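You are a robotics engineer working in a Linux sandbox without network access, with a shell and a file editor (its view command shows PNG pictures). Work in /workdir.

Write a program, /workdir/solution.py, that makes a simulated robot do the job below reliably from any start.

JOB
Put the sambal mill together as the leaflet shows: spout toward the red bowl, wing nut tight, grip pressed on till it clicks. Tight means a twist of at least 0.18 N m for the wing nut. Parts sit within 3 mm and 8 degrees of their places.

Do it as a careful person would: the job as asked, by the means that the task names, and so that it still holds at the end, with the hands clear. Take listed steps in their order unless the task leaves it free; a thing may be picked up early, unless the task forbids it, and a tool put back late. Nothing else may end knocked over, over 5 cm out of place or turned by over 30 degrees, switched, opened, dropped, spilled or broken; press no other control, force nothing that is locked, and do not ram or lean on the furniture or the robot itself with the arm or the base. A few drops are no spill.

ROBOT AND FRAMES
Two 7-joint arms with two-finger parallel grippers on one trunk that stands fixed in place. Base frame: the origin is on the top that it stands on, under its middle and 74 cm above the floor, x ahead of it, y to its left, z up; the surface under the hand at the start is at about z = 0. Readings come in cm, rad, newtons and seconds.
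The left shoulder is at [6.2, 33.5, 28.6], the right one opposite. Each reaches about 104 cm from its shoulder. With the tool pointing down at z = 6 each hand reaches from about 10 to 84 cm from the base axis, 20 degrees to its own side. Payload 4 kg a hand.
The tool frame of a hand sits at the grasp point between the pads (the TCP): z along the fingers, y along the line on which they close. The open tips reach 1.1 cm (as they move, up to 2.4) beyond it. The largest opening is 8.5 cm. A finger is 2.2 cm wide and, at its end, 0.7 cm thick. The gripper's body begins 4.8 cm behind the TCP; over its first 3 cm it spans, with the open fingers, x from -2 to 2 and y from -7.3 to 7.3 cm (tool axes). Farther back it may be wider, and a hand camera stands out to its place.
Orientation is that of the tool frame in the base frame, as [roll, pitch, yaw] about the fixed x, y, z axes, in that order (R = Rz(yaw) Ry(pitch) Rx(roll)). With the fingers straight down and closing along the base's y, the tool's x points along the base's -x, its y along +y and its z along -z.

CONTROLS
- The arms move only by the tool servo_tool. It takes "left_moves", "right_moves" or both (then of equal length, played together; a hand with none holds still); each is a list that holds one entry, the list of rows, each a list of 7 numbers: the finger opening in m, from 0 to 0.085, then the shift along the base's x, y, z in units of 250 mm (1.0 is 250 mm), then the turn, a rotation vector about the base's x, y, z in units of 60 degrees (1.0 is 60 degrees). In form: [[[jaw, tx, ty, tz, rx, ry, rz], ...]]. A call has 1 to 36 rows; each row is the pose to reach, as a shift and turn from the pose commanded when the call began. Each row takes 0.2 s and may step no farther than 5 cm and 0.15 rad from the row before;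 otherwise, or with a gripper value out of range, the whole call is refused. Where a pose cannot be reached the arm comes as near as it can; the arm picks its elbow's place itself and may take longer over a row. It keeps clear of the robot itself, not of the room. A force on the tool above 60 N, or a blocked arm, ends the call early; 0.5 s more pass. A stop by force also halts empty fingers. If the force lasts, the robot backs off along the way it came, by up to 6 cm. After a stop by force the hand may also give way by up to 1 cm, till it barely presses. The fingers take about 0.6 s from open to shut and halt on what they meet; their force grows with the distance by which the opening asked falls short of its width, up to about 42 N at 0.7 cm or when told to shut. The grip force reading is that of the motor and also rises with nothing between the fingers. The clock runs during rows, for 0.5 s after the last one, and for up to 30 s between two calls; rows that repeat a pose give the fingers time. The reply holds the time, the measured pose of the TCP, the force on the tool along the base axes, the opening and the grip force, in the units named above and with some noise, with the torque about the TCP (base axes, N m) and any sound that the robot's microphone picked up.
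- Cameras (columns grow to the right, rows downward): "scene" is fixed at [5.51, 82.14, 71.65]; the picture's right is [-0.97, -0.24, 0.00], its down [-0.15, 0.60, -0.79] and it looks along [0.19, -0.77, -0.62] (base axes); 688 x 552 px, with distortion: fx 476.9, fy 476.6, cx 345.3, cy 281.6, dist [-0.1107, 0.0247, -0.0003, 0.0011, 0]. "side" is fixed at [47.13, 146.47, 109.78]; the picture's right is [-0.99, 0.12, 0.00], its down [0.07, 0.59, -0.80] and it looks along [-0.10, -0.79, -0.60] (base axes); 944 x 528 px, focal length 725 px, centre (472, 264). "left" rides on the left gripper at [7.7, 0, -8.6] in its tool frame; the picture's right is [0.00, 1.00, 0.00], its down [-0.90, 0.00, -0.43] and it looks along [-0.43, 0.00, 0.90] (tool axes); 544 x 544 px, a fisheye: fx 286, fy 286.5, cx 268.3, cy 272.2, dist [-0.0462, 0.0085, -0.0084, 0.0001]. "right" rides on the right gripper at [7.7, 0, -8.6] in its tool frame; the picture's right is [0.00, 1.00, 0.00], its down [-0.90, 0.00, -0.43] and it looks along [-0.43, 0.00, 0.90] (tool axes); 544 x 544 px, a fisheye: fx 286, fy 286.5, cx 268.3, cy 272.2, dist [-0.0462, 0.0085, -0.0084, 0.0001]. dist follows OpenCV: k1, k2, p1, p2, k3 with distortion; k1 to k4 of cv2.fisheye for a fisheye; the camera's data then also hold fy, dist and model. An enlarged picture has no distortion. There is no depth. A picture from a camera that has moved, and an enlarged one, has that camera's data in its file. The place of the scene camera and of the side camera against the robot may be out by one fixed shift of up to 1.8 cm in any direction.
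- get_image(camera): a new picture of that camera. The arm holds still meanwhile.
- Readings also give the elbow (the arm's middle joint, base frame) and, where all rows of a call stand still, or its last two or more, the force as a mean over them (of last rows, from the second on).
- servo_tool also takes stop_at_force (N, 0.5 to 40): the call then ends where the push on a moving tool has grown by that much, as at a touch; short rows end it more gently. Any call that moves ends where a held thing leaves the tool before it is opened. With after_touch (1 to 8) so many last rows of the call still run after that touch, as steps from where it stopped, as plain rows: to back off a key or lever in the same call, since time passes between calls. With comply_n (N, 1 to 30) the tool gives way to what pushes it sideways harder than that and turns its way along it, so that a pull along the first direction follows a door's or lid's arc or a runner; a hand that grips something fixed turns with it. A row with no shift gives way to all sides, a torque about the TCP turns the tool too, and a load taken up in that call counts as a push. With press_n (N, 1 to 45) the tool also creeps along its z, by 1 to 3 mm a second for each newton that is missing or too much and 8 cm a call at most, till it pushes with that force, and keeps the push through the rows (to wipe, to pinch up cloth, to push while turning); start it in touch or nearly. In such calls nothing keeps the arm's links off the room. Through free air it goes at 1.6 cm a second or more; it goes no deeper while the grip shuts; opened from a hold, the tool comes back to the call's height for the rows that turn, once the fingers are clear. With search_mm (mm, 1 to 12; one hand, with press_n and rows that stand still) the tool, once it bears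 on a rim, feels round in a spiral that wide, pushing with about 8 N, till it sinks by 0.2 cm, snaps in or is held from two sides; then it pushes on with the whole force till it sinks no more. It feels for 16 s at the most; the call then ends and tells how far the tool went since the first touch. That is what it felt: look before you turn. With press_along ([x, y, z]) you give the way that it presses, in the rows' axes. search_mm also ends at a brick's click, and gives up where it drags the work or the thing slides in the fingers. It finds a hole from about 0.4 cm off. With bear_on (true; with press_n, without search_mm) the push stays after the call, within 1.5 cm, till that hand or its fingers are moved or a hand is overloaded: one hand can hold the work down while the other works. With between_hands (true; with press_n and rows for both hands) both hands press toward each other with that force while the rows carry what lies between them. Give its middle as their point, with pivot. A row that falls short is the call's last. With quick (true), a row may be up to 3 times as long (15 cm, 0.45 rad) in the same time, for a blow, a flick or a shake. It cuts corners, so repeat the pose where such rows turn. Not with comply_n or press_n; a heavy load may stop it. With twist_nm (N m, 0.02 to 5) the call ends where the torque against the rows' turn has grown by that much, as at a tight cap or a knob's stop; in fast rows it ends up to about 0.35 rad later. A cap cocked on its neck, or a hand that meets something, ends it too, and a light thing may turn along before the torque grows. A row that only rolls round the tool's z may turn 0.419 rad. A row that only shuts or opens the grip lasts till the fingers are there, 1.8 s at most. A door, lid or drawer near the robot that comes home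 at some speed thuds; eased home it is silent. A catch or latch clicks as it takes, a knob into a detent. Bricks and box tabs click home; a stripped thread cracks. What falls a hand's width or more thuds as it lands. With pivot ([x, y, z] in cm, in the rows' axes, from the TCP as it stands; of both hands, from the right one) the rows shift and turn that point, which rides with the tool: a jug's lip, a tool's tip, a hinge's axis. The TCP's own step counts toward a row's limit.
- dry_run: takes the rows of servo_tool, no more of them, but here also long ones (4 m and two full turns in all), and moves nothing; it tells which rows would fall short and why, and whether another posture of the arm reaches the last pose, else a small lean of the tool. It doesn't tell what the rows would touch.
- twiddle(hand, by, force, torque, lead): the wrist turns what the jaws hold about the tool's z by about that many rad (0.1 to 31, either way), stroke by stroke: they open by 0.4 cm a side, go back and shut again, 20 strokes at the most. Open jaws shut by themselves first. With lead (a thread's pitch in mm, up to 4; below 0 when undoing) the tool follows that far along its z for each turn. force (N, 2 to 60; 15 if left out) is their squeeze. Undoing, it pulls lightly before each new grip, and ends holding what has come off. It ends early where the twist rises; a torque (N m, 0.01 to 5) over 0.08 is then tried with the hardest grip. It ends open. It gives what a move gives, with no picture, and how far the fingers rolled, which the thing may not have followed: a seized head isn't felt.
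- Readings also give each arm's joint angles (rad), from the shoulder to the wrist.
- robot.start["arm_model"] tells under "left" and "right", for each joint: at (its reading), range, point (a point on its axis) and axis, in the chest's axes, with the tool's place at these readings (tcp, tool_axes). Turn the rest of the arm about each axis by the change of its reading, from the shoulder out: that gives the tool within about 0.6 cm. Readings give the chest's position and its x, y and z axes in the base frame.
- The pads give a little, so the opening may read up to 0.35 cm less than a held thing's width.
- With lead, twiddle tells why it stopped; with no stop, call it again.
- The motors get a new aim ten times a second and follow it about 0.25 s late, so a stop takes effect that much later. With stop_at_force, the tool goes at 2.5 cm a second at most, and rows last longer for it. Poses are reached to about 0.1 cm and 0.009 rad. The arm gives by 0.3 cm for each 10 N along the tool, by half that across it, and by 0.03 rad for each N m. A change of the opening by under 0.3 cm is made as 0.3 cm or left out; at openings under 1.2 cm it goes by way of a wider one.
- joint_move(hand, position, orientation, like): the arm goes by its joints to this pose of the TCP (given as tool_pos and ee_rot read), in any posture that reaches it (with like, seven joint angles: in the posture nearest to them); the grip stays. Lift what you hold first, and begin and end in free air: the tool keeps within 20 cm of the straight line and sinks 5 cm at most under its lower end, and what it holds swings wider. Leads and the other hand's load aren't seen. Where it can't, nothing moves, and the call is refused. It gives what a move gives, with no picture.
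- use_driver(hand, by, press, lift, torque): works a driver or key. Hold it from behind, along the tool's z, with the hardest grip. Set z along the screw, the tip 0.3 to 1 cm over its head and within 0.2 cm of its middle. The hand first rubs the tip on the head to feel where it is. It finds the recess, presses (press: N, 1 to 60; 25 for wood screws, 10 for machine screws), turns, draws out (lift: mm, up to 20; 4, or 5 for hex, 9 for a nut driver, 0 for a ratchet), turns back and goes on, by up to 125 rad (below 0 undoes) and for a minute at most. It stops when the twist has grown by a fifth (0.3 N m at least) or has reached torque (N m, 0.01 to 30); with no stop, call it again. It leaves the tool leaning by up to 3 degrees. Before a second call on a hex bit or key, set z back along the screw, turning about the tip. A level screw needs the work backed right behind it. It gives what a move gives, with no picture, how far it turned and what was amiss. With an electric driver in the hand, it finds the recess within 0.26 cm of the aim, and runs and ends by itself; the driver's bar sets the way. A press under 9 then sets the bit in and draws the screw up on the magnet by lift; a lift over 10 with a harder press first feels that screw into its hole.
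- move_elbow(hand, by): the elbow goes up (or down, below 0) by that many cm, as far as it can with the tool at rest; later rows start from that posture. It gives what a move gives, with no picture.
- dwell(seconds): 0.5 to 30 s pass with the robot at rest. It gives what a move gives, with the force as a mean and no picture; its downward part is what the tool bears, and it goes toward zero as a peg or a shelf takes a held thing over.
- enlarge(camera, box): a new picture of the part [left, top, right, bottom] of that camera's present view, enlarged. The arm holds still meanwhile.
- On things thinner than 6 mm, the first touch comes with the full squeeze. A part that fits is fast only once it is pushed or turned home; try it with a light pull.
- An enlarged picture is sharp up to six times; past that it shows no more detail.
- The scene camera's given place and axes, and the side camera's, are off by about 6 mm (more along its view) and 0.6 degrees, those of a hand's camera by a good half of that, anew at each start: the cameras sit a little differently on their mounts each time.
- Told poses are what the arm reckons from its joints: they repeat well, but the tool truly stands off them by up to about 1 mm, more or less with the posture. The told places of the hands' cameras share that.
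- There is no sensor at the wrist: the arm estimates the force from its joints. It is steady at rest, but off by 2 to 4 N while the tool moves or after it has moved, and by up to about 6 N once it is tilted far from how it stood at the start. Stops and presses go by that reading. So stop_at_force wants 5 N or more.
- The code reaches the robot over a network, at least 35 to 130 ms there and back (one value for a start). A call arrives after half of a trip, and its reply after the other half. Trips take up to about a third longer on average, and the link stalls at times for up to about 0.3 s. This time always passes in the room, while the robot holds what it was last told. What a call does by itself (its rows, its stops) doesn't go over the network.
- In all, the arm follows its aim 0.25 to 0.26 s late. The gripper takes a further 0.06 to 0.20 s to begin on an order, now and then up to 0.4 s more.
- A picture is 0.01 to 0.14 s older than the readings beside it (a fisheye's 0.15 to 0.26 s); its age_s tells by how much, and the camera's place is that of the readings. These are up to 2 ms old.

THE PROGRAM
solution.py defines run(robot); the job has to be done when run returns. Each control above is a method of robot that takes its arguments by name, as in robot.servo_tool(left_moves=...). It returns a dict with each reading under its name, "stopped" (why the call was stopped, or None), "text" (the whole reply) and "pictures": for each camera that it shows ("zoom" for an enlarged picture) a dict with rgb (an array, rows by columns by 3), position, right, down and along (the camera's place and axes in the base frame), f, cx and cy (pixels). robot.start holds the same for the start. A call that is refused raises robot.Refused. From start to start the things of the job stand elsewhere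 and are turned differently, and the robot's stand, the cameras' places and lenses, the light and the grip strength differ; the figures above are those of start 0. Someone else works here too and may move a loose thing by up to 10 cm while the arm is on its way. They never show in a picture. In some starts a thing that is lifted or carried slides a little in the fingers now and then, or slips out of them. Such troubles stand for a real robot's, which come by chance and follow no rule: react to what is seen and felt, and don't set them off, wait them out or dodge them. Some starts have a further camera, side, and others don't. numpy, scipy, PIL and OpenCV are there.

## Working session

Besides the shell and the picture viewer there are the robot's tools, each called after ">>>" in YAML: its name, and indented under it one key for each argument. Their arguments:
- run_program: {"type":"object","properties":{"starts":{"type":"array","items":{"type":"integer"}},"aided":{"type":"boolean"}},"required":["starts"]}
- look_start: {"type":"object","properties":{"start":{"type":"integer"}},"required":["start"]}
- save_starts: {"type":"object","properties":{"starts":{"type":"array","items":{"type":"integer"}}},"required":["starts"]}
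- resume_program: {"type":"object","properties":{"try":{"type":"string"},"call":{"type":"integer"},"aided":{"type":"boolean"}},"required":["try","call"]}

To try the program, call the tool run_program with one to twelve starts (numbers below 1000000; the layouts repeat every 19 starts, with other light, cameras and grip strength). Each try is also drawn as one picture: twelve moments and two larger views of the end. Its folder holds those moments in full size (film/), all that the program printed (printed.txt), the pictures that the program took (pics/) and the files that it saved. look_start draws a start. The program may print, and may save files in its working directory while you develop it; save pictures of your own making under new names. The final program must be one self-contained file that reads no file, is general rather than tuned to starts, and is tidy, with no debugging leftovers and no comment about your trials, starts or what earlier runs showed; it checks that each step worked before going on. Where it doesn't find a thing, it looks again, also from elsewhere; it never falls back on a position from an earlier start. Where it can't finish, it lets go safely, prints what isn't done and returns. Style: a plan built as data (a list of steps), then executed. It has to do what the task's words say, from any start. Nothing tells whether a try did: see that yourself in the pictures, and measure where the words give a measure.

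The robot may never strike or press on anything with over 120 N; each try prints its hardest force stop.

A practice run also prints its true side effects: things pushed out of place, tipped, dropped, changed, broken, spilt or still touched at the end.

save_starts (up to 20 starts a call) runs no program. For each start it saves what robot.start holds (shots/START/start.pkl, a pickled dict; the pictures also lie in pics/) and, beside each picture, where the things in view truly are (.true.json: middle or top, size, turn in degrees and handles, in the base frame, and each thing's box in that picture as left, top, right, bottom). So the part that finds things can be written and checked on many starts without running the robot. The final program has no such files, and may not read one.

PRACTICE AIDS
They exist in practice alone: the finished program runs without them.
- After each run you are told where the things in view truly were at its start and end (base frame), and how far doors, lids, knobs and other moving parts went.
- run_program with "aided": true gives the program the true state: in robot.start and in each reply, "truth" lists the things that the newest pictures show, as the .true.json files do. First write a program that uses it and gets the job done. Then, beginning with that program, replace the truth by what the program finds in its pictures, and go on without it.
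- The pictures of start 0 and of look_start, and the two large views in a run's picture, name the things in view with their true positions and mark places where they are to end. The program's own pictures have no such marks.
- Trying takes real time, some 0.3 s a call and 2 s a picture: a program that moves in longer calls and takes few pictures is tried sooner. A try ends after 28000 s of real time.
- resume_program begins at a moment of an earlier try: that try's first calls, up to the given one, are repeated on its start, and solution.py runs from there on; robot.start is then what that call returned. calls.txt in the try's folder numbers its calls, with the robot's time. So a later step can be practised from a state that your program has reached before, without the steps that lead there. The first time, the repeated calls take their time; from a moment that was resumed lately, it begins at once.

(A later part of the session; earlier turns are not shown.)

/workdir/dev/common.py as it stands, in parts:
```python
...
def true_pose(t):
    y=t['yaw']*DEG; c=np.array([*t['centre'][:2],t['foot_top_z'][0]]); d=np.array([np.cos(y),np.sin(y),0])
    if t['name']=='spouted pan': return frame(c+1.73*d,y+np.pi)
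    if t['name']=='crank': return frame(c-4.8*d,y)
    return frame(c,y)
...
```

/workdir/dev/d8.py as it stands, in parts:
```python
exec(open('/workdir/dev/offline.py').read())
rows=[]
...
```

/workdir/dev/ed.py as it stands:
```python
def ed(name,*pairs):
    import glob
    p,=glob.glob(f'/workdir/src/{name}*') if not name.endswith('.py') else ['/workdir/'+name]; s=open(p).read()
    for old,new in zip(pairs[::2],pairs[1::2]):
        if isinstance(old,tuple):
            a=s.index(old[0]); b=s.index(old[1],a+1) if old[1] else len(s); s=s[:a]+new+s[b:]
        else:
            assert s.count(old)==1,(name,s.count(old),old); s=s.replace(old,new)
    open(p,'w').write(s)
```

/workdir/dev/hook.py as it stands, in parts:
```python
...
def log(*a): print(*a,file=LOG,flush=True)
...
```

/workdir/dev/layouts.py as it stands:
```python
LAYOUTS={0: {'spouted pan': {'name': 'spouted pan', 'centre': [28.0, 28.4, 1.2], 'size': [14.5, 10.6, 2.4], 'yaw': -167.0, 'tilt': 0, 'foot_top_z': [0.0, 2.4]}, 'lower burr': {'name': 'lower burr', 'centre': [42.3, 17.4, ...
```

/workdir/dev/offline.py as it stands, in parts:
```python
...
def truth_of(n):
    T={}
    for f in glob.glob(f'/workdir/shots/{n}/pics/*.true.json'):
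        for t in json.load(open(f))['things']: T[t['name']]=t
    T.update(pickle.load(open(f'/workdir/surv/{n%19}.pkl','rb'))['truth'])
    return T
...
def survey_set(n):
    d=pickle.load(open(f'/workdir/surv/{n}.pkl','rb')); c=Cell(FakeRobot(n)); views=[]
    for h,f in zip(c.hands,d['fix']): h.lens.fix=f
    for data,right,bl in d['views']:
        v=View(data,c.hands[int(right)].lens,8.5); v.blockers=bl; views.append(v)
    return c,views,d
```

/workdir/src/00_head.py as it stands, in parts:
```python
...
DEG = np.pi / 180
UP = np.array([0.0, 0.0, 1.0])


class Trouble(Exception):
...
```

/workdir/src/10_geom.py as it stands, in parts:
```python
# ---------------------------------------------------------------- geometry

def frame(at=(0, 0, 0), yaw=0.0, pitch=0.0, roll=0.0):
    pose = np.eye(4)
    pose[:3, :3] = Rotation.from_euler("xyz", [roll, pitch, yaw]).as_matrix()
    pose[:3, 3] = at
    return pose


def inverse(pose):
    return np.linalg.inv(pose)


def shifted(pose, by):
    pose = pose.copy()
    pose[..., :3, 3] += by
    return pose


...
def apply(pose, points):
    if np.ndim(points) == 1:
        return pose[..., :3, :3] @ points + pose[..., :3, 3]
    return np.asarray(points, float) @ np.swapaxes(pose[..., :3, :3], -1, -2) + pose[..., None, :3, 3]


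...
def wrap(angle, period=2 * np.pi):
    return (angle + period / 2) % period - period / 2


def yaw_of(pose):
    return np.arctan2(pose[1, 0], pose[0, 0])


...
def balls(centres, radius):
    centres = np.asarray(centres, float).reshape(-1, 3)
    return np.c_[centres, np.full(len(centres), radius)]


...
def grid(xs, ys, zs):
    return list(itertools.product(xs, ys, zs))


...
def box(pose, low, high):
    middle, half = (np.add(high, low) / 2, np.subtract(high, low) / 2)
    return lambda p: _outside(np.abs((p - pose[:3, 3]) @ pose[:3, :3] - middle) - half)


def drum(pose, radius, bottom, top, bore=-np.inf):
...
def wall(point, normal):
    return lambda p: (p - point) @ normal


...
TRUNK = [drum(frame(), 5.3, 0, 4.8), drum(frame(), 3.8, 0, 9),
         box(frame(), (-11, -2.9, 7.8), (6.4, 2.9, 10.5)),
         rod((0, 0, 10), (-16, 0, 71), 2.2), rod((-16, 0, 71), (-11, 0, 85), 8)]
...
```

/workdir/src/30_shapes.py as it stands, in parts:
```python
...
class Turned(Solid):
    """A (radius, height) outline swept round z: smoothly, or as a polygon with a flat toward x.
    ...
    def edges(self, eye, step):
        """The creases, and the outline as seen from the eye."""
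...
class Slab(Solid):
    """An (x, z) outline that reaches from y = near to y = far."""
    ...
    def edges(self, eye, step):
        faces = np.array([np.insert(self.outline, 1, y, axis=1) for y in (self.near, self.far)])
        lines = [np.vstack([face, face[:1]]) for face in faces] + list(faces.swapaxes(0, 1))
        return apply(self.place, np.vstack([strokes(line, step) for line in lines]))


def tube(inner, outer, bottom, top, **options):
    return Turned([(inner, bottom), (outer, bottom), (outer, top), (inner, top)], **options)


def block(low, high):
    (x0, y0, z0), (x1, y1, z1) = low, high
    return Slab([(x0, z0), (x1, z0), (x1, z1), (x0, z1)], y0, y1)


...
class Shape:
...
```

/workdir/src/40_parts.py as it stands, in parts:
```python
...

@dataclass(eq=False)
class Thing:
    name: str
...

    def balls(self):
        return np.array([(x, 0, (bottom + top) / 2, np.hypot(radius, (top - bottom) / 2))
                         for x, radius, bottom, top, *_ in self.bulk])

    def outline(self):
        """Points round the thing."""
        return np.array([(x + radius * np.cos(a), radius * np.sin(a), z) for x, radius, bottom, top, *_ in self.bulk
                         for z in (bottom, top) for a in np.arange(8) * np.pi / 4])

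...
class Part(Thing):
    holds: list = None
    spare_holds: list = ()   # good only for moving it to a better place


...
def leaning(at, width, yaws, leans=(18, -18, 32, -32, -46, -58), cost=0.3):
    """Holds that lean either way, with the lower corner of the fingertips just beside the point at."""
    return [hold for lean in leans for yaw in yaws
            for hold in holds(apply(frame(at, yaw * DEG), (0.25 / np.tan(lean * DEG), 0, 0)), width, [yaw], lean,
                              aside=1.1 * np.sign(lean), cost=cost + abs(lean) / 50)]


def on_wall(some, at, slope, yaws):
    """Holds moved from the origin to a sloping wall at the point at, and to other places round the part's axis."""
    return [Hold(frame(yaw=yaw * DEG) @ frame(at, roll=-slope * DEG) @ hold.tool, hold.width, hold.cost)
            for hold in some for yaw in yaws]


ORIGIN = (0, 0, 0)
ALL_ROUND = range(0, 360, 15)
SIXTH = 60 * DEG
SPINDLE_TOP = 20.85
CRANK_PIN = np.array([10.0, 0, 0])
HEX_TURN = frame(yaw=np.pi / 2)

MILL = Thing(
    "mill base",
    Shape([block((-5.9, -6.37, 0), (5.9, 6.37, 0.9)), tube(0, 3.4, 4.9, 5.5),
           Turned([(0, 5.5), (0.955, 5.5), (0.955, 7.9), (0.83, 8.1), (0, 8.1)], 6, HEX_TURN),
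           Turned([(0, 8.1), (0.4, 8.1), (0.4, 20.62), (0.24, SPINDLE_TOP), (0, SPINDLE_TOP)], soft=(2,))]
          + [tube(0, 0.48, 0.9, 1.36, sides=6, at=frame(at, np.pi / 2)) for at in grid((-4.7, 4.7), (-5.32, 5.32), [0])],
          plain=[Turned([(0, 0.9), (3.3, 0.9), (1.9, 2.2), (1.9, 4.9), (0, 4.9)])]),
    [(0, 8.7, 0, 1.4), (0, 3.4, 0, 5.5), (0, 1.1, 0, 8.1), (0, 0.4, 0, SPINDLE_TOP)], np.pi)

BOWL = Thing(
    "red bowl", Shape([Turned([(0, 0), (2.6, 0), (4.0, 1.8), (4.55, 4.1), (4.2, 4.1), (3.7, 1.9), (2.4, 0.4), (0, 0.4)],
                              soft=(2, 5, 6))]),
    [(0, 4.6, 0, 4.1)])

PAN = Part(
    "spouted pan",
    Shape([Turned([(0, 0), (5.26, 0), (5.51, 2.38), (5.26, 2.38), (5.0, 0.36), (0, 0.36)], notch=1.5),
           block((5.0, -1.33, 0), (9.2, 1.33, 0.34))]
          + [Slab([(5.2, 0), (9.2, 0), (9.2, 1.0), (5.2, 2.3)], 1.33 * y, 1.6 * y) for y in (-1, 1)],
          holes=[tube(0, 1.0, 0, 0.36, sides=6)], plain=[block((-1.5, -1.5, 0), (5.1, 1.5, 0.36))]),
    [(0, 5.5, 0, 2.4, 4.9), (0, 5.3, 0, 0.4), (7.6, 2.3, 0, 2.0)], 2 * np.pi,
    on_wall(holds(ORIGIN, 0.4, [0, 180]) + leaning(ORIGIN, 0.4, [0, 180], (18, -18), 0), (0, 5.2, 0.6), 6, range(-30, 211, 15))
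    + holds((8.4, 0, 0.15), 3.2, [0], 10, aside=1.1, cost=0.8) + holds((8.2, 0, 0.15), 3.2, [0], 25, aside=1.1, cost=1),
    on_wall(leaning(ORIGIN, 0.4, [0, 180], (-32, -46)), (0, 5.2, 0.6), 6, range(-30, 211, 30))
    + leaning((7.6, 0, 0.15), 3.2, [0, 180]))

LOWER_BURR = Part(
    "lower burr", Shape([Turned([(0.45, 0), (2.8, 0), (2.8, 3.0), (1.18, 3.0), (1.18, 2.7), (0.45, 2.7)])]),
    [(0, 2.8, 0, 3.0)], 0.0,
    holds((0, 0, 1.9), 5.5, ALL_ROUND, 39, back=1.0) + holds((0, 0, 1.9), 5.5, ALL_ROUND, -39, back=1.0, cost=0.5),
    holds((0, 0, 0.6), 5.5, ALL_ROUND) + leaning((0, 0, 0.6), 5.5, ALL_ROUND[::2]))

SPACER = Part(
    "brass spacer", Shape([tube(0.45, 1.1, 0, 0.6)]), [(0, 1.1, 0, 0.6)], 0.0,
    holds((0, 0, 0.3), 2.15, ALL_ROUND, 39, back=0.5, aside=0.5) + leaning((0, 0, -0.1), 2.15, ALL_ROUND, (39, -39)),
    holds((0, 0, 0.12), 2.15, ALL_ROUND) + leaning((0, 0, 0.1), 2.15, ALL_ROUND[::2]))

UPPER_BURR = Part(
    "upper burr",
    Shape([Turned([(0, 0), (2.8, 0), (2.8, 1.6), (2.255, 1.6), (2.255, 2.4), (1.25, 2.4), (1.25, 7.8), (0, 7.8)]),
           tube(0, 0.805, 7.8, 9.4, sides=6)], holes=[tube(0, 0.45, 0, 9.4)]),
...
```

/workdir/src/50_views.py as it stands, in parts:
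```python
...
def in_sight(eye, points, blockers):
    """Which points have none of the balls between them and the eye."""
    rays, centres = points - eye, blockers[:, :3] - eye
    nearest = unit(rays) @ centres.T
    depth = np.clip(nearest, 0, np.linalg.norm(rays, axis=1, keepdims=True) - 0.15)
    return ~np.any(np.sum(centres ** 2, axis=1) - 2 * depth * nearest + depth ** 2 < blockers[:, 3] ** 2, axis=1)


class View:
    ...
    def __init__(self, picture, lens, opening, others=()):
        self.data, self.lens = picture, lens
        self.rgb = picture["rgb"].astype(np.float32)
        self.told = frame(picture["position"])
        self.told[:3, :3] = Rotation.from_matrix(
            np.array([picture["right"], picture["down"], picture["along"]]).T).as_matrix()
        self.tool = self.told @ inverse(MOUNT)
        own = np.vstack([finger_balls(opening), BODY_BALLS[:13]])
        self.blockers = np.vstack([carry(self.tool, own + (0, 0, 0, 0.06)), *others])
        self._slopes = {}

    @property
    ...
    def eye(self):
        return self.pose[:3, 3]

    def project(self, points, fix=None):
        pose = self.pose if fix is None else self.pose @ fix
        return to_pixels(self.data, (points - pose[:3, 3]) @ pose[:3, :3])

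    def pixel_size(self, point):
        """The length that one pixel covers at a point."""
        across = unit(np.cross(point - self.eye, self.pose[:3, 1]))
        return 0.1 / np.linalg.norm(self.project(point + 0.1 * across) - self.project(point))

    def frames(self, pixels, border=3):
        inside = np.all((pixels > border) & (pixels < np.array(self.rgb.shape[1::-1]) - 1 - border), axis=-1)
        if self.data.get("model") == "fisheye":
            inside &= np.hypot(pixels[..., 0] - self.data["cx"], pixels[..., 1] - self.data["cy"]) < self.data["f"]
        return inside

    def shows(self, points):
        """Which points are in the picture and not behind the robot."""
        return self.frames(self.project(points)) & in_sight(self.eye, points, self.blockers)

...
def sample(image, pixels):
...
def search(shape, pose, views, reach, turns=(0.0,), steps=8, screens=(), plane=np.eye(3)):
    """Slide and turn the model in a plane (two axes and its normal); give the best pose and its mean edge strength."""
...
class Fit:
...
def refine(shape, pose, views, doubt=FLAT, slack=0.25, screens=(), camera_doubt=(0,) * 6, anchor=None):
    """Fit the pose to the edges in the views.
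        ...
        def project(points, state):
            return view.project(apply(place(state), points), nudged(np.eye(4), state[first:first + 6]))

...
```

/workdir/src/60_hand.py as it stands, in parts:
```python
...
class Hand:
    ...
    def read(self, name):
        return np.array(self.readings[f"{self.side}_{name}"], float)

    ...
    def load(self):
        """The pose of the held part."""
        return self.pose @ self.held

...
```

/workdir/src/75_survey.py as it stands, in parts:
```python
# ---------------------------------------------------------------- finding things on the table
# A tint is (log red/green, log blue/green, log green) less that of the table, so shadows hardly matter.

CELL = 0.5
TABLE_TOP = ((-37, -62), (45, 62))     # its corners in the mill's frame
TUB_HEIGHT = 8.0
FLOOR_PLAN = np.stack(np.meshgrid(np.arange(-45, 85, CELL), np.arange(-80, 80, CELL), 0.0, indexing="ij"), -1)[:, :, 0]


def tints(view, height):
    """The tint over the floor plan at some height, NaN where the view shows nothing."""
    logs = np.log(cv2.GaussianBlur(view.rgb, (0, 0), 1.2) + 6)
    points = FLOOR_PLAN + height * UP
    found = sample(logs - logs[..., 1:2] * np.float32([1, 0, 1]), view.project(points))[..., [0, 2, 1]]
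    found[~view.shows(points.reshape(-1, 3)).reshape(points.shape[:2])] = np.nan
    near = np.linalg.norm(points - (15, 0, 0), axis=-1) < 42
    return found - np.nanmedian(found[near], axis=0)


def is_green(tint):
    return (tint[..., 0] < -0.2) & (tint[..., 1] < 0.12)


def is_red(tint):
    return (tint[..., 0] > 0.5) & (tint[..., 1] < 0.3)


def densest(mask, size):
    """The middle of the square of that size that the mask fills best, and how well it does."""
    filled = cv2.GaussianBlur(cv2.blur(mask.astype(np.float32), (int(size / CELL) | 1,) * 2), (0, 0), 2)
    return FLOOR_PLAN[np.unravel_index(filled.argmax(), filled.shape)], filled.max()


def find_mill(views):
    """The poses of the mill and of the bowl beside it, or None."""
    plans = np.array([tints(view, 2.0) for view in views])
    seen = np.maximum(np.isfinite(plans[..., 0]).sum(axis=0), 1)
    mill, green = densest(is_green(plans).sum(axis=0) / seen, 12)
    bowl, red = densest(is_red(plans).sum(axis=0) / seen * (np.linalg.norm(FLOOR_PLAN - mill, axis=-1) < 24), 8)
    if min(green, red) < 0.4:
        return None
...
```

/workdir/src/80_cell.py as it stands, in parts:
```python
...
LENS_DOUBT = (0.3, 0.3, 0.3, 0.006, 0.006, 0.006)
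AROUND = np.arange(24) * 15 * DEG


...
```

View /tmp/m.jpg

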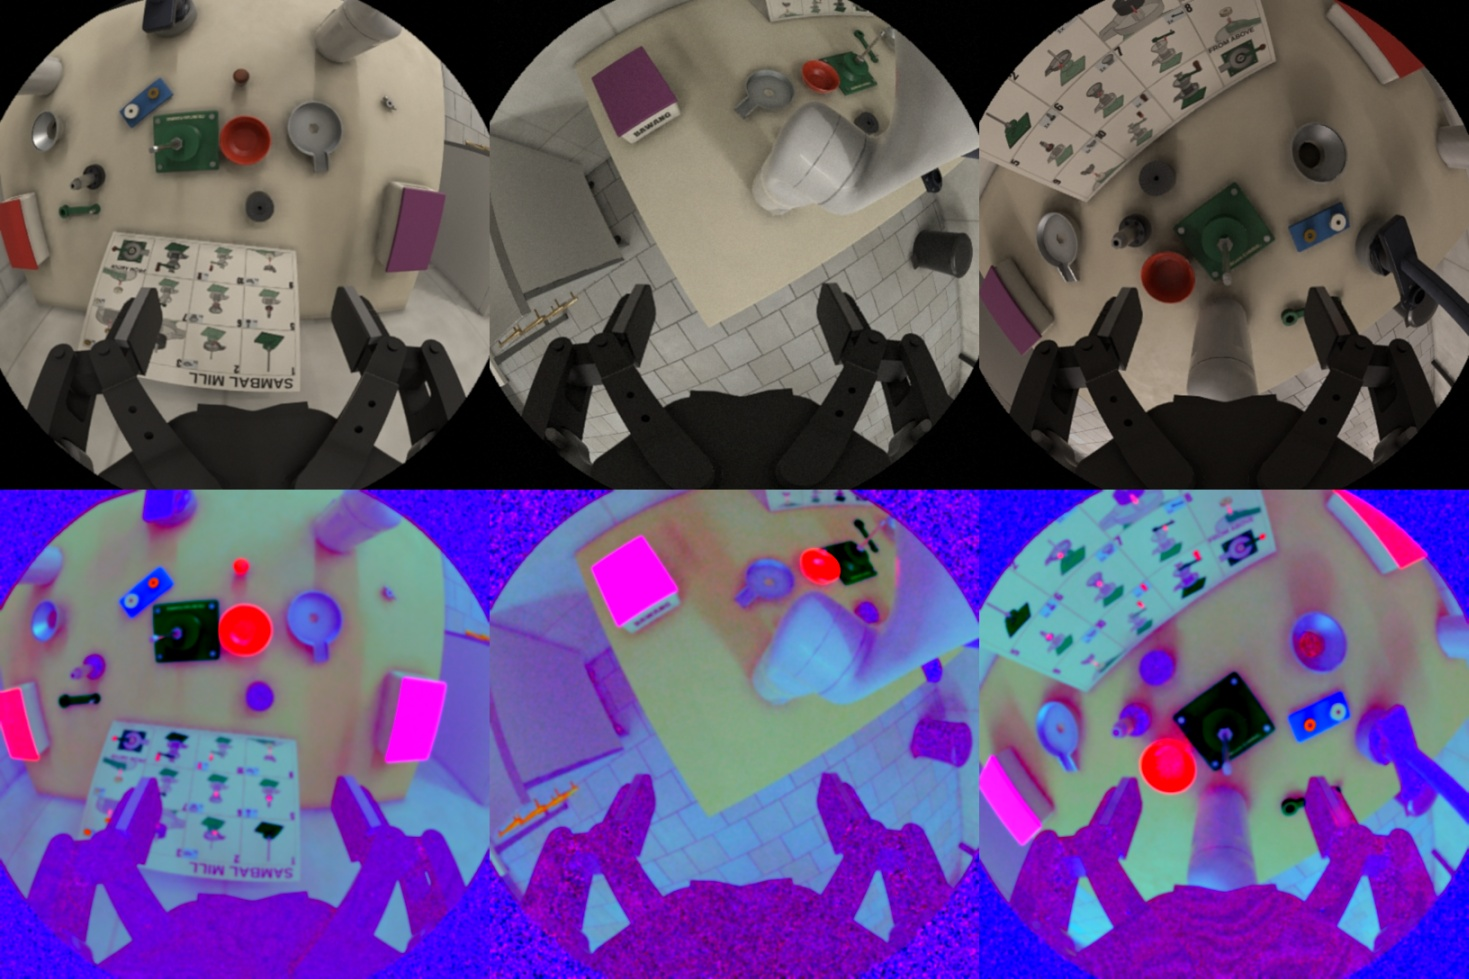

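```bash
cd /workdir; python - <<'EOF'
import pickle
for n in (0,5):
    T=pickle.load(open(f'surv/{n}.pkl','rb'))['truth']
    for k,t in T.items():
        if 'tub' in k or 'peg' in k or 'bowl' in k: print({a:b for a,b in t.items() if a!='box'})
exec(open('/workdir/dev/ed.py').read())
ed('40',('@dataclass(eq=False)\nclass Thing','    def balls(self)'),'''# Colours are ranges of log red/green and of log blue/green, less those of the table; so shadows hardly matter.
GREY, YELLOW, BROWN = ((-0.2, 0.1), (0.04, 0.3)), ((0, 0.6), (-1.5, -0.15)), ((0.16, 1), (-0.5, 0.1))
GREEN, BLUE = ((-2, -0.2), (-1, 0.12)), ((-2, -0.2), (0.2, 2))
RED, PURPLE = ((0.45, 3), (-1, 0.25)), ((0.25, 2), (0.3, 2))


@dataclass(eq=False)
class Thing:
    name: str
    colour: tuple
    shape: Shape
    bulk: list               # drums (x, radius, bottom, top, perhaps a bore) that enclose it
    period: float = 0.0      # the turn about z after which it is the same; 0 if it is round
    box: tuple = None        # the corners of a box that belongs to its bulk
    falls: tuple = ()        # (pitch, roll) in degrees of the ways that it may lie other than upright

    def obstacles(self, pose):
        return ([drum(pose @ frame((x, 0, 0)), *size) for x, *size in self.bulk]
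                + ([box(pose, *self.box)] if self.box else []))

    def resting(self, pitch=0, roll=0):
        """Its pose on the table, tipped by so many degrees, with its middle over the origin."""
        pose = frame(pitch=pitch * DEG, roll=roll * DEG)
        points = apply(pose, np.vstack([solid.edges(99 * UP, 1.0) for solid in self.shape.solids]).reshape(-1, 3))
        return shifted(pose, -np.r_[(points.min(axis=0) + points.max(axis=0))[:2] / 2, points[:, 2].min()])

''','''@dataclass(eq=False)
class Part(Thing):''','''@dataclass(eq=False, kw_only=True)
class Part(Thing):''','    holds: list = None\n','    holds: list\n',('MILL = Thing(',None),'''MILL = Thing(
    "mill base", GREEN,
    Shape([block((-5.9, -6.37, 0), (5.9, 6.37, 0.9)), tube(0, 3.4, 4.9, 5.5),
           Turned([(0, 5.5), (0.955, 5.5), (0.955, 7.9), (0.83, 8.1), (0, 8.1)], 6, HEX_TURN),
           Turned([(0, 8.1), (0.4, 8.1), (0.4, 20.62), (0.24, SPINDLE_TOP), (0, SPINDLE_TOP)], soft=(2,))]
          + [tube(0, 0.48, 0.9, 1.36, sides=6, at=frame(at, np.pi / 2)) for at in grid((-4.7, 4.7), (-5.32, 5.32), [0])],
          plain=[Turned([(0, 0.9), (3.3, 0.9), (1.9, 2.2), (1.9, 4.9), (0, 4.9)])]),
    [(0, 3.4, 0, 5.5), (0, 1.1, 0, 8.1), (0, 0.4, 0, SPINDLE_TOP)], np.pi, ((-5.9, -6.4, 0), (5.9, 6.4, 1.4)))

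PAN = Part(
    "spouted pan", GREY,
    Shape([Turned([(0, 0), (5.26, 0), (5.51, 2.38), (5.26, 2.38), (5.0, 0.36), (0, 0.36)], notch=1.5),
           block((5.0, -1.33, 0), (9.2, 1.33, 0.34))]
          + [Slab([(5.2, 0), (9.2, 0), (9.2, 1.0), (5.2, 2.3)], 1.33 * y, 1.6 * y) for y in (-1, 1)],
          holes=[tube(0, 1.0, 0, 0.36, sides=6)], plain=[block((-1.5, -1.5, 0), (5.1, 1.5, 0.36))]),
    [(0, 5.5, 0, 2.4, 4.9), (0, 5.3, 0, 0.4), (7.6, 2.3, 0, 2.0)], 2 * np.pi, falls=[(180, 0)],
    holds=on_wall(holds(ORIGIN, 0.4, [0, 180]) + leaning(ORIGIN, 0.4, [0, 180], (18, -18), 0),
                  (0, 5.2, 0.6), 6, range(-30, 211, 15))
    + holds((8.4, 0, 0.15), 3.2, [0], 10, aside=1.1, cost=0.8) + holds((8.2, 0, 0.15), 3.2, [0], 25, aside=1.1, cost=1),
    spare_holds=on_wall(leaning(ORIGIN, 0.4, [0, 180], (-32, -46)), (0, 5.2, 0.6), 6, range(-30, 211, 30))
    + leaning((7.6, 0, 0.15), 3.2, [0, 180]))

LOWER_BURR = Part(
    "lower burr", GREY, Shape([Turned([(0.45, 0), (2.8, 0), (2.8, 3.0), (1.18, 3.0), (1.18, 2.7), (0.45, 2.7)])]),
    [(0, 2.8, 0, 3.0)], falls=[(90, 0), (180, 0)],
    holds=holds((0, 0, 1.9), 5.5, ALL_ROUND, 39, back=1.0) + holds((0, 0, 1.9), 5.5, ALL_ROUND, -39, back=1.0, cost=0.5),
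    spare_holds=holds((0, 0, 0.6), 5.5, ALL_ROUND) + leaning((0, 0, 0.6), 5.5, ALL_ROUND[::2]))

SPACER = Part(
    "brass spacer", YELLOW, Shape([tube(0.45, 1.1, 0, 0.6)]), [(0, 1.1, 0, 0.6)], falls=[(90, 0)],
    holds=holds((0, 0, 0.3), 2.15, ALL_ROUND, 39, back=0.5, aside=0.5) + leaning((0, 0, -0.1), 2.15, ALL_ROUND, (39, -39)),
    spare_holds=holds((0, 0, 0.12), 2.15, ALL_ROUND) + leaning((0, 0, 0.1), 2.15, ALL_ROUND[::2]))

UPPER_BURR = Part(
    "upper burr", GREY,
    Shape([Turned([(0, 0), (2.8, 0), (2.8, 1.6), (2.255, 1.6), (2.255, 2.4), (1.25, 2.4), (1.25, 7.8), (0, 7.8)]),
           tube(0, 0.805, 7.8, 9.4, sides=6)], holes=[tube(0, 0.45, 0, 9.4)]),
    [(0, 2.8, 0, 2.4), (0, 1.25, 2.4, 6), (0, 1.25, 6, 9.4)], SIXTH, falls=[(104, 0)],
    holds=holds((0, 0, 5.6), 2.5, ALL_ROUND) + leaning((0, 0, 4.8), 2.5, ALL_ROUND, (32, -32, -50, -70)))

HOPPER = Part(
    "hopper", GREY,
    Shape([Turned([(2.35, 0), (2.71, 0), (2.71, 2.0), (4.82, 5.3), (4.82, 5.8), (4.51, 5.8), (4.51, 5.3), (2.35, 2.1)])]),
    [(0, 2.8, 0, 2.0), (0, 3.9, 2.0, 3.8), (0, 4.82, 3.8, 5.8)], falls=[(68, 0), (180, 0)],
    holds=on_wall(holds(ORIGIN, 0.7, [0, 180]), (0, 3.6, 3.8), 30, ALL_ROUND))

CRANK = Part(
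    "crank", GREEN,
    Shape([tube(0, 1.54, 0, 1.6), block((1.0, -0.7, 0), (9.5, 0.7, 1.0)), tube(0, 1.18, 0, 1.0, at=frame(CRANK_PIN)),
           Turned([(0, 1.0), (0.4, 1.0), (0.4, 2.82), (0.29, 3.0), (0, 3.0)], at=frame(CRANK_PIN), soft=(2,))],
          holes=[tube(0, 0.842, 0, 1.6, sides=6)]),
    [(0, 1.55, 0, 1.6), *[(x, 0.95, 0, 1.0) for x in np.arange(2, 9, 1.3)], (10, 1.2, 0, 1.0), (10, 0.4, 0, 3.0)],
    2 * np.pi, falls=[(0, 90), (0, -90), (-7, 180)],
    holds=holds((3.1, 0, 0.15), 1.6, [0, 180]) + leaning((3.4, 0, 0.15), 1.6, [0, 180], (18, -18, 32, -32)),
    spare_holds=leaning((4.8, 0, 0.15), 1.6, [0, 180]) + leaning((0, 0, 0.15), 2.9, [-30, 30, 150, 210], cost=1.0)
    + leaning((10, 0, 1.15), 0.8, ALL_ROUND[::2], cost=1.5))

WASHER = Part(
    "nylon washer", GREY, Shape([tube(0.45, 1.46, 0, 0.9)]), [(0, 1.46, 0, 0.9)], falls=[(90, 0)],
    holds=holds((0, 0, 0.15), 2.9, ALL_ROUND), spare_holds=leaning((0, 0, 0.15), 2.9, ALL_ROUND[::2]))

WING = [(0.8, 0.17), (1.6, 0.4), (2.02, 1.77), (1.85, 2.08), (1.18, 2.08), (0.78, 1.4)]
NUT = Part(
    "wing nut", GREY,
    Shape([tube(0.43, 0.9, 0, 1.4)] + [Slab(WING, -0.17, 0.17, frame(yaw=yaw)) for yaw in (0, np.pi)]),
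    [(0, 0.9, 0, 1.4), (-1.4, 0.65, 0, 2.1), (1.4, 0.65, 0, 2.1)], np.pi, falls=[(0, 90), (18, 90), (-18, 90)],
    holds=holds((0, 0, 0.3), 1.8, [0, 180]),
    spare_holds=leaning((0, 0, 0.15), 1.8, [0, 180, -20, 20, 160, 200]) + leaning((0, 0, 0.6), 4.0, [90, 270], cost=0.8))

GRIP = Part(
    "crank grip", BROWN,
    Shape([Turned([(0, 0), (1.18, 0), (1.19, 2.0), (1.5, 4.54), (1.26, 5.55), (1.0, 5.8), (0, 5.8)], soft=(2, 3, 4, 5))]),
    [(0, 1.2, 0, 2.8), (0, 1.5, 2.8, 5.8)], falls=[(86, 0)],
    holds=holds((0, 0, 2.9), 3.0, ALL_ROUND) + leaning((0, 0, 3.2), 3.0, ALL_ROUND, (18, -18, 32, -32)),
    spare_holds=leaning((0, 0, 3.2), 3.0, ALL_ROUND, (-46, -58, -70)))

PARTS = [PAN, LOWER_BURR, SPACER, UPPER_BURR, HOPPER, CRANK, WASHER, NUT, GRIP]

BOWL = Thing(
    "red bowl", RED,
    Shape([Turned([(0, 0), (2.6, 0), (4.0, 1.8), (4.55, 4.1), (4.2, 4.1), (3.7, 1.9), (2.4, 0.4), (0, 0.4)], soft=(2, 5, 6))]),
    [(0, 4.6, 0, 4.1)])

PEGS = [(-2.8, 0, 1.6), (2.8, 0, 1.6)]      # where the spacer and the washer wait on the board
PEG_BOARD = Thing("peg board", BLUE, Shape([block((-5.5, -2.5, 0), (5.5, 2.5, 0.7))]),
                  [(x, 0.7, 0, z) for x, _, z in PEGS], np.pi, ((-5.5, -2.5, 0), (5.5, 2.5, 0.7)))

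TUB_HEIGHT = 8.0
TUBS = [Thing(name, colour, Shape([block((-11, -8, 7), (11, 8, TUB_HEIGHT))], plain=[block((-11, -8, 0), (11, 8, 7))]),
              [], np.pi, ((-11.3, -8.3, 0), (11.3, 8.3, TUB_HEIGHT)))
        for name, colour in (("chilli tub", RED), ("shallot tub", PURPLE))]

LEAFLET = Thing("leaflet", GREY, Shape([Slab([(0, 0.1), (14.9, 26.4), (14.95, 26.4)], -21, 21)]), [], 2 * np.pi)


''')
ed('50',"        self._slopes = {}\n","        self._slopes, self.plans = {}, {}\n")
open('src/75_survey.py','w').write('''# ---------------------------------------------------------------- finding things on the table

CELL = 0.5
FLOOR_PLAN = np.stack(np.meshgrid(np.arange(-45, 85, CELL), np.arange(-80, 90, CELL), 0.0, indexing="ij"), -1)[:, :, 0]
NEAR_ROBOT = np.linalg.norm(FLOOR_PLAN - (15, 0, 0), axis=-1) < 42
LOW = 0.7     # a height at which all parts have some body


def lay_out(view, height, table):
    """Lay the view over the floor plan at some height: give the pixels, where it shows them, and their tints."""
    if height not in view.plans:
        points = FLOOR_PLAN + height * UP
        pixels = view.project(points).astype(np.float32)
        shown = view.frames(pixels) & (np.linalg.norm(points - view.eye, axis=-1) < 2.2 * (view.eye[2] - height))
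        shown[shown] = in_sight(view.eye, points[shown], view.blockers)
        logs = np.log(cv2.GaussianBlur(view.rgb, (0, 0), 1.2) + 6)
        tints = sample(logs[..., ::2] - logs[..., 1:2], pixels)
        if np.any(shown & table):
            tints -= np.median(tints[shown & table], axis=0)
        view.plans[height] = pixels, shown, tints
    return view.plans[height]


def silhouettes(view, places):
    """A mask of the picture that covers the things at these places."""
    mask = np.zeros(view.rgb.shape[:2], np.uint8)
    for thing, pose in places.items():
        for solid in thing.shape.solids + thing.shape.plain:
            points = apply(pose, solid.edges(apply(inverse(pose), view.eye), 1.5)[:, 0])
            cv2.fillConvexPoly(mask, cv2.convexHull(view.project(points).astype(np.int32)), 255)
    return cv2.dilate(mask, np.ones((7, 7), np.uint8))


def colour_votes(views, colour, height, table, places):
    """For each point of the floor plan: how many views show the colour there, and how many show anything unknown."""
    votes = np.zeros((2,) + table.shape, int)
    low, high = np.transpose(colour)
    for view in views:
        pixels, shown, tints = lay_out(view, height, table)
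        shown = shown & (sample(silhouettes(view, places), pixels) == 0)
        votes += [shown & np.all((tints > low) & (tints < high), axis=-1), shown]
    return votes


def patches(views, thing, table, places):
    """The points of each patch on the table that has the thing's colour and is not too small for it."""
    hits, seen = colour_votes(views, thing.colour, TUB_HEIGHT if thing in TUBS else LOW, table, places)
    labels, count = ndimage.label(ndimage.binary_dilation(table & (hits > 0.55 * seen)))
    found = sorted((FLOOR_PLAN[labels == k + 1] for k in range(count)), key=len, reverse=True)
    least = max(2.0, 0.3 * np.prod(np.ptp(thing.outline(), axis=0)[:2]) if thing.bulk else 60)
    return [patch for patch in found if len(patch) * CELL ** 2 > least][:8]


def best_views(views, point, count=3):
    """The sharpest of the views that show the point."""
    showing = [view for view in views if view.shows(point[None])[0]]
    return sorted(showing, key=lambda view: view.pixel_size(point))[:count]


def match(thing, spot, reach, views, tips, screens):
    """The pose near the spot, tipped in one of the given ways, in which the thing's edges show best; and how well."""
    found = []
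    for tip in tips:
        rest = thing.resting(*tip)
        turns = thing.turns(2 * np.pi) if tip in ((0, 0), (180, 0)) and thing.period < np.pi else AROUND
        found += [search(thing.shape, frame(spot, turn) @ rest, views, reach, screens=screens) for turn in turns]
    pose = max(found, key=lambda one: one[1])[0]
    pose = refine(thing.shape, pose, views, (1, 1, 0, 0, 0, 0.2), max(0.4, reach / 4), screens).pose
    return search(thing.shape, pose, views, 0.05, steps=1, screens=screens)


def locate(thing, views, table, places, tips=((0, 0),)):
    """The likeliest pose of a thing among those at the known places, and the strength of its edges there."""
    found = [(None, 0.0)]
    for patch in patches(views, thing, table, places):
        spot, extent = patch.mean(axis=0), np.ptp(patch, axis=0).max()
        some = best_views(views, spot + (TUB_HEIGHT if thing in TUBS else LOW) * UP)
        screens = [(other.shape, pose) for other, pose in places.items() if np.linalg.norm(pose[:3, 3] - spot) < 25]
        found.append(match(thing, spot, np.clip(0.3 * extent, 1.5, 7), some, tips, screens))
    return max(found, key=lambda one: one[1])


def densest(share, size):
    """The middle of the square of that size that is filled best, and how well it is."""
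    filled = cv2.GaussianBlur(cv2.blur(share.astype(np.float32), (int(size / CELL) | 1,) * 2), (0, 0), 2)
    return FLOOR_PLAN[np.unravel_index(filled.argmax(), filled.shape)], filled.max()


def find_mill(views):
    """The poses of the mill and of the bowl beside it, or None."""
    (green, seen), (red, _) = (colour_votes(views, thing.colour, LOW, NEAR_ROBOT, {}) for thing in (MILL, BOWL))
    mill, green = densest(green / np.maximum(seen, 1), 12)
    bowl, red = densest(red / np.maximum(seen, 1) * (np.linalg.norm(FLOOR_PLAN - mill, axis=-1) < 24), 8)
    if min(green, red) < 0.4:
        return None
    guess = frame(mill, np.arctan2(*(bowl - mill)[1::-1]) - np.pi / 2)
    guess = search(MILL.shape, guess, views, 3.0, np.arange(-30, 31, 5) * DEG)[0]
    return refine(MILL.shape, guess, views, slack=0.8).pose, frame(bowl)


def find_leaflet(views, mill):
    """The leaflet stands somewhere behind the mill and faces it."""
    found = [search(LEAFLET.shape, mill @ frame((20, y, 0)), views, 8, np.arange(-24, 25, 3) * DEG, 10)
             for y in (-16, 0, 16)]
    return refine(LEAFLET.shape, max(found, key=lambda one: one[1])[0], views, slack=1.2).pose


def table_round(mill, margin=0.0):
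    """Which points of the floor plan are on the table that the mill is bolted to, and so far from its edge."""
    return box(mill, (-37, -62, -99), (45, 62, 99))(FLOOR_PLAN) < -margin


def room_round(mill, leaflet):
    """The walls behind and beside the table, and the leaflet on its stand."""
    sheet = leaflet @ frame(pitch=29.5 * DEG)
    return [wall(apply(mill, (45, 0, 0)), -mill[:3, 0]), wall(apply(mill, (0, -79, 0)), mill[:3, 1]),
            box(sheet, (-0.3, -21.5, -2), (4, 21.5, 31)), box(leaflet, (10, -21.5, 0), (20, 21.5, 18))]


''')
ed('80',"AROUND = np.arange(24) * 15 * DEG\n","")
ed('10',"# ---------------------------------------------------------------- geometry\n","# ---------------------------------------------------------------- geometry\n")
ed('00',"UP = np.array([0.0, 0.0, 1.0])\n","UP = np.array([0.0, 0.0, 1.0])\nAROUND = np.arange(24) * 15 * DEG\n")
EOF
cat > dev/t_det.py <<'EOF'
exec(open('/workdir/dev/offline.py').read())
TN={'chilli tub':'sealed chilli tub','shallot tub':'sealed shallot tub','red bowl':'sambal bowl'}
for n in map(int,sys.argv[1:]):
    c,views,d=survey_set(n); T=truth_of(n); t0=time.time(); mill=d['mill']; table=table_round(mill,1)
    table&=np.min([o(FLOOR_PLAN) for o in TRUNK+[h.arm.column for h in c.hands]],axis=0)>1
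    places={MILL:mill,LEAFLET:d['leaflet']}; out=[]
    for th in [BOWL,*TUBS,PEG_BOARD,CRANK,GRIP,PAN,HOPPER,UPPER_BURR,LOWER_BURR,NUT]:
        t=T.get(TN.get(th.name,th.name)); res=[]
        for patch in patches(views,th,table,places):
            spot,extent=patch.mean(axis=0),np.ptp(patch,axis=0).max(); some=best_views(views,spot+(TUB_HEIGHT if th in TUBS else LOW)*UP)
            scr=[(o.shape,p) for o,p in places.items() if np.linalg.norm(p[:3,3]-spot)<25]
            res.append(match(th,spot,np.clip(.3*extent,1.5,7),some,[(0,0)],scr))
        res.sort(key=lambda r:-r[1])
        if not res: out.append(f'{th.name[:5]}:NONE'); continue
        p,s=res[0]; places[th]=p; tp=true_pose(t) if t else p; e=np.linalg.norm((p-tp)[:2,3]); ey=abs(wrap(yaw_of(p)-yaw_of(tp),th.period))/DEG if th.period>2 else 0
        out.append(f'{th.name.split()[-1][:3]}{s*100:.0f}'+(f'/{res[1][1]*100:.0f}' if len(res)>1 else '')+(f'!{e:.1f},{ey:.0f}' if e>.4 or ey>5 else ''))
    print(n,*out,f'{time.time()-t0:.0f}s',flush=True)
EOF
(timeout 570 python dev/t_det.py 0 1 2 3 4 5 6 7 8 9 > /tmp/a.txt 2>&1 & timeout 570 python dev/t_det.py 10 11 12 13 14 15 16 17 18 >/tmp/b.txt 2>&1; wait); cat /tmp/a.txt /tmp/b.txt | cut -c1-200
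```

```text
{'name': 'sambal bowl', 'centre': [29.0, 14.5, 2.1], 'size': [9.2, 9.0, 4.1], 'yaw': 180.0, 'tilt': 0, 'foot_top_z': [0.0, 4.1]}
{'name': 'sealed chilli tub', 'centre': [45.0, -47.0, 4.0], 'size': [13.6, 19.6, 8.0], 'yaw': -90.0, 'tilt': 0, 'foot_top_z': [0.0, 8.0]}
{'name': 'peg board', 'centre': [19.9, -5.2, 1.0], 'size': [11.0, 5.0, 2.0], 'yaw': -57.0, 'tilt': 0, 'foot_top_z': [0.0, 2.0]}
{'name': 'sealed shallot tub', 'centre': [45.0, 53.0, 4.0], 'size': [13.6, 19.6, 8.0], 'yaw': -90.0, 'tilt': 0, 'foot_top_z': [0.0, 8.0]}
{'name': 'sambal bowl', 'centre': [24.0, 9.5, 2.1], 'size': [9.2, 9.0, 4.1], 'yaw': 180.0, 'tilt': 0, 'foot_top_z': [0.0, 4.1]}
{'name': 'sealed chilli tub', 'centre': [40.0, -52.0, 4.0], 'size': [13.6, 19.6, 8.0], 'yaw': -90.0, 'tilt': 0, 'foot_top_z': [0.0, 8.0]}
{'name': 'peg board', 'centre': [11.6, -19.8, 1.0], 'size': [11.0, 5.0, 2.0], 'yaw': -101.0, 'tilt': 0, 'foot_top_z': [0.0, 2.0]}
{'name': 'sealed shallot tub', 'centre': [40.0, 48.0, 4.0], 'size': [13.6, 19.6, 8.0], 'yaw': -90.0, 'tilt': 0, 'foot_top_z': [0.0, 8.0]}
0 bow82/21 tub49!1.4,89 tub48!1.4,88 boa80 cra54 gri90/22 pan64/30 hop21/20!51.5,0 bur59/24 bur25/21!35.4,0 nut46/31 43s
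1 bow80/28 tub51!1.3,90 tub58!4.3,90 boa78 cra54 gri89 pan57 hop67/28 bur49/30 bur63/26 nut49/36!0.0,5 37s
2 bow84/22 tub49!5.5,90 tub47!6.5,90 boa80 cra55!9.9,177 gri86/43 pan59/30 hop69/25 bur52/36 bur66/27 nut48/34!0.1,7 46s
3 bow84/21 tub37!6.1,90 tub42!5.6,90 boa79 cra54 gri88/34 pan58/31 hop75/21 bur59/25 bur65/16 nut51/29 53s
4 bow82/26 tub57!1.2,90 tub48!5.1,90 boa80 cra58 gri89/12 pan64 hop25/24!2.1,0 bur59/28 bur72/28 nut50/48!43.4,71 39s
5 bow82/22 tub55!2.6,89 tub53!1.7,88 boa77 cra67 gri78 pan59/34!0.5,1 hop69/22 bur55/26 bur68 nut46/22 38s
6 bow85/25 tub39!6.1,90 tub45!2.2,89 boa81 cra60 gri90/26 pan61/31 hop69/25 bur64/31 bur70/27 nut50/31 51s
7 bow75/20 tub58!5.1,90 tub48 boa69 cra52 gri89/22!0.4,0 pan54/24!0.6,1 hop65/27 bur40/32 bur43/27 nut41/32 49s
8 bow77/23 tub41!1.6,89 tub41!4.4,90 boa74 cra47!0.3,9 gri89/27 pan62/28 hop61/17 bur46/24 bur65/20 nut42/30 32s
9 bow80/20 tub29!6.1,89 tub49 boa76 cra53 gri85/28 pan55/28!0.2,23 hop69/22 bur59/24 bur64/27 nut31/31!25.0,38 54s
10 bow81/28 tub46!2.2,90 tub46!1.4,89 boa78 cra59 gri84/38 pan55/31 hop66/22 bur59/25 bur69/23 nut33/25!0.2,18 45s
11 bow82/21 tub44!2.1,90 tub50!5.1,90 boa79 cra57 gri74 pan52!0.4,94 hop32/23!1.4,0 bur55/35 bur61/22 nut41/37!0.2,19 42s
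12 bow83/21 tub47!5.4,90 tub48!6.0,89 boa71 cra47 gri69/34 pan57/26 hop22/21!3.7,0 bur43/24 bur55/18 nut37/27!0.4,3 46s
13 bow66/17 tub54!4.8,90 tub38 boa64!2.1,2 cra53!0.6,0 gri52/30!2.3,0 pan39/14!0.4,13 hop32/32!68.5,0 bur26/26!90.1,0 bur41/32!0.8,0 nut36/31!43.7,0 26s
14 bow84 chill:NONE tub50 boa77 crank:NONE gri86/64 pan53!0.6,1 hop70/36!0.4,0 bur35!35.4,0 bur62!0.5,0 nut36/34!0.5,39 15s
15 bow80/18 tub55!4.8,89 tub48!5.5,89 boa78 cra57 gri70/42 pan59/29 hop25/23!5.1,0 bur55/26 bur68/24 nut31/28!86.9,34 58s
16 bow83/22 tub46!1.4,90 tub45!5.6,90 boa76 cra63 gri87 pan62 hop24/23!13.9,0 bur29/21!27.1,0 bur74/21 nut46/27 44s
17 bow82/18 tub51!4.9,90 tub41!2.2,89 boa76 cra57 gri84/35 pan52/31 hop63/28 bur63/32 bur63/25 nut40/28!0.2,19 43s
18 bow79/21 tub60!6.3,90 tub59 boa77 cra50 gri77/29 pan62 hop66/20 bur59/25 bur64/21 nut42/33!0.2,9 36s
```

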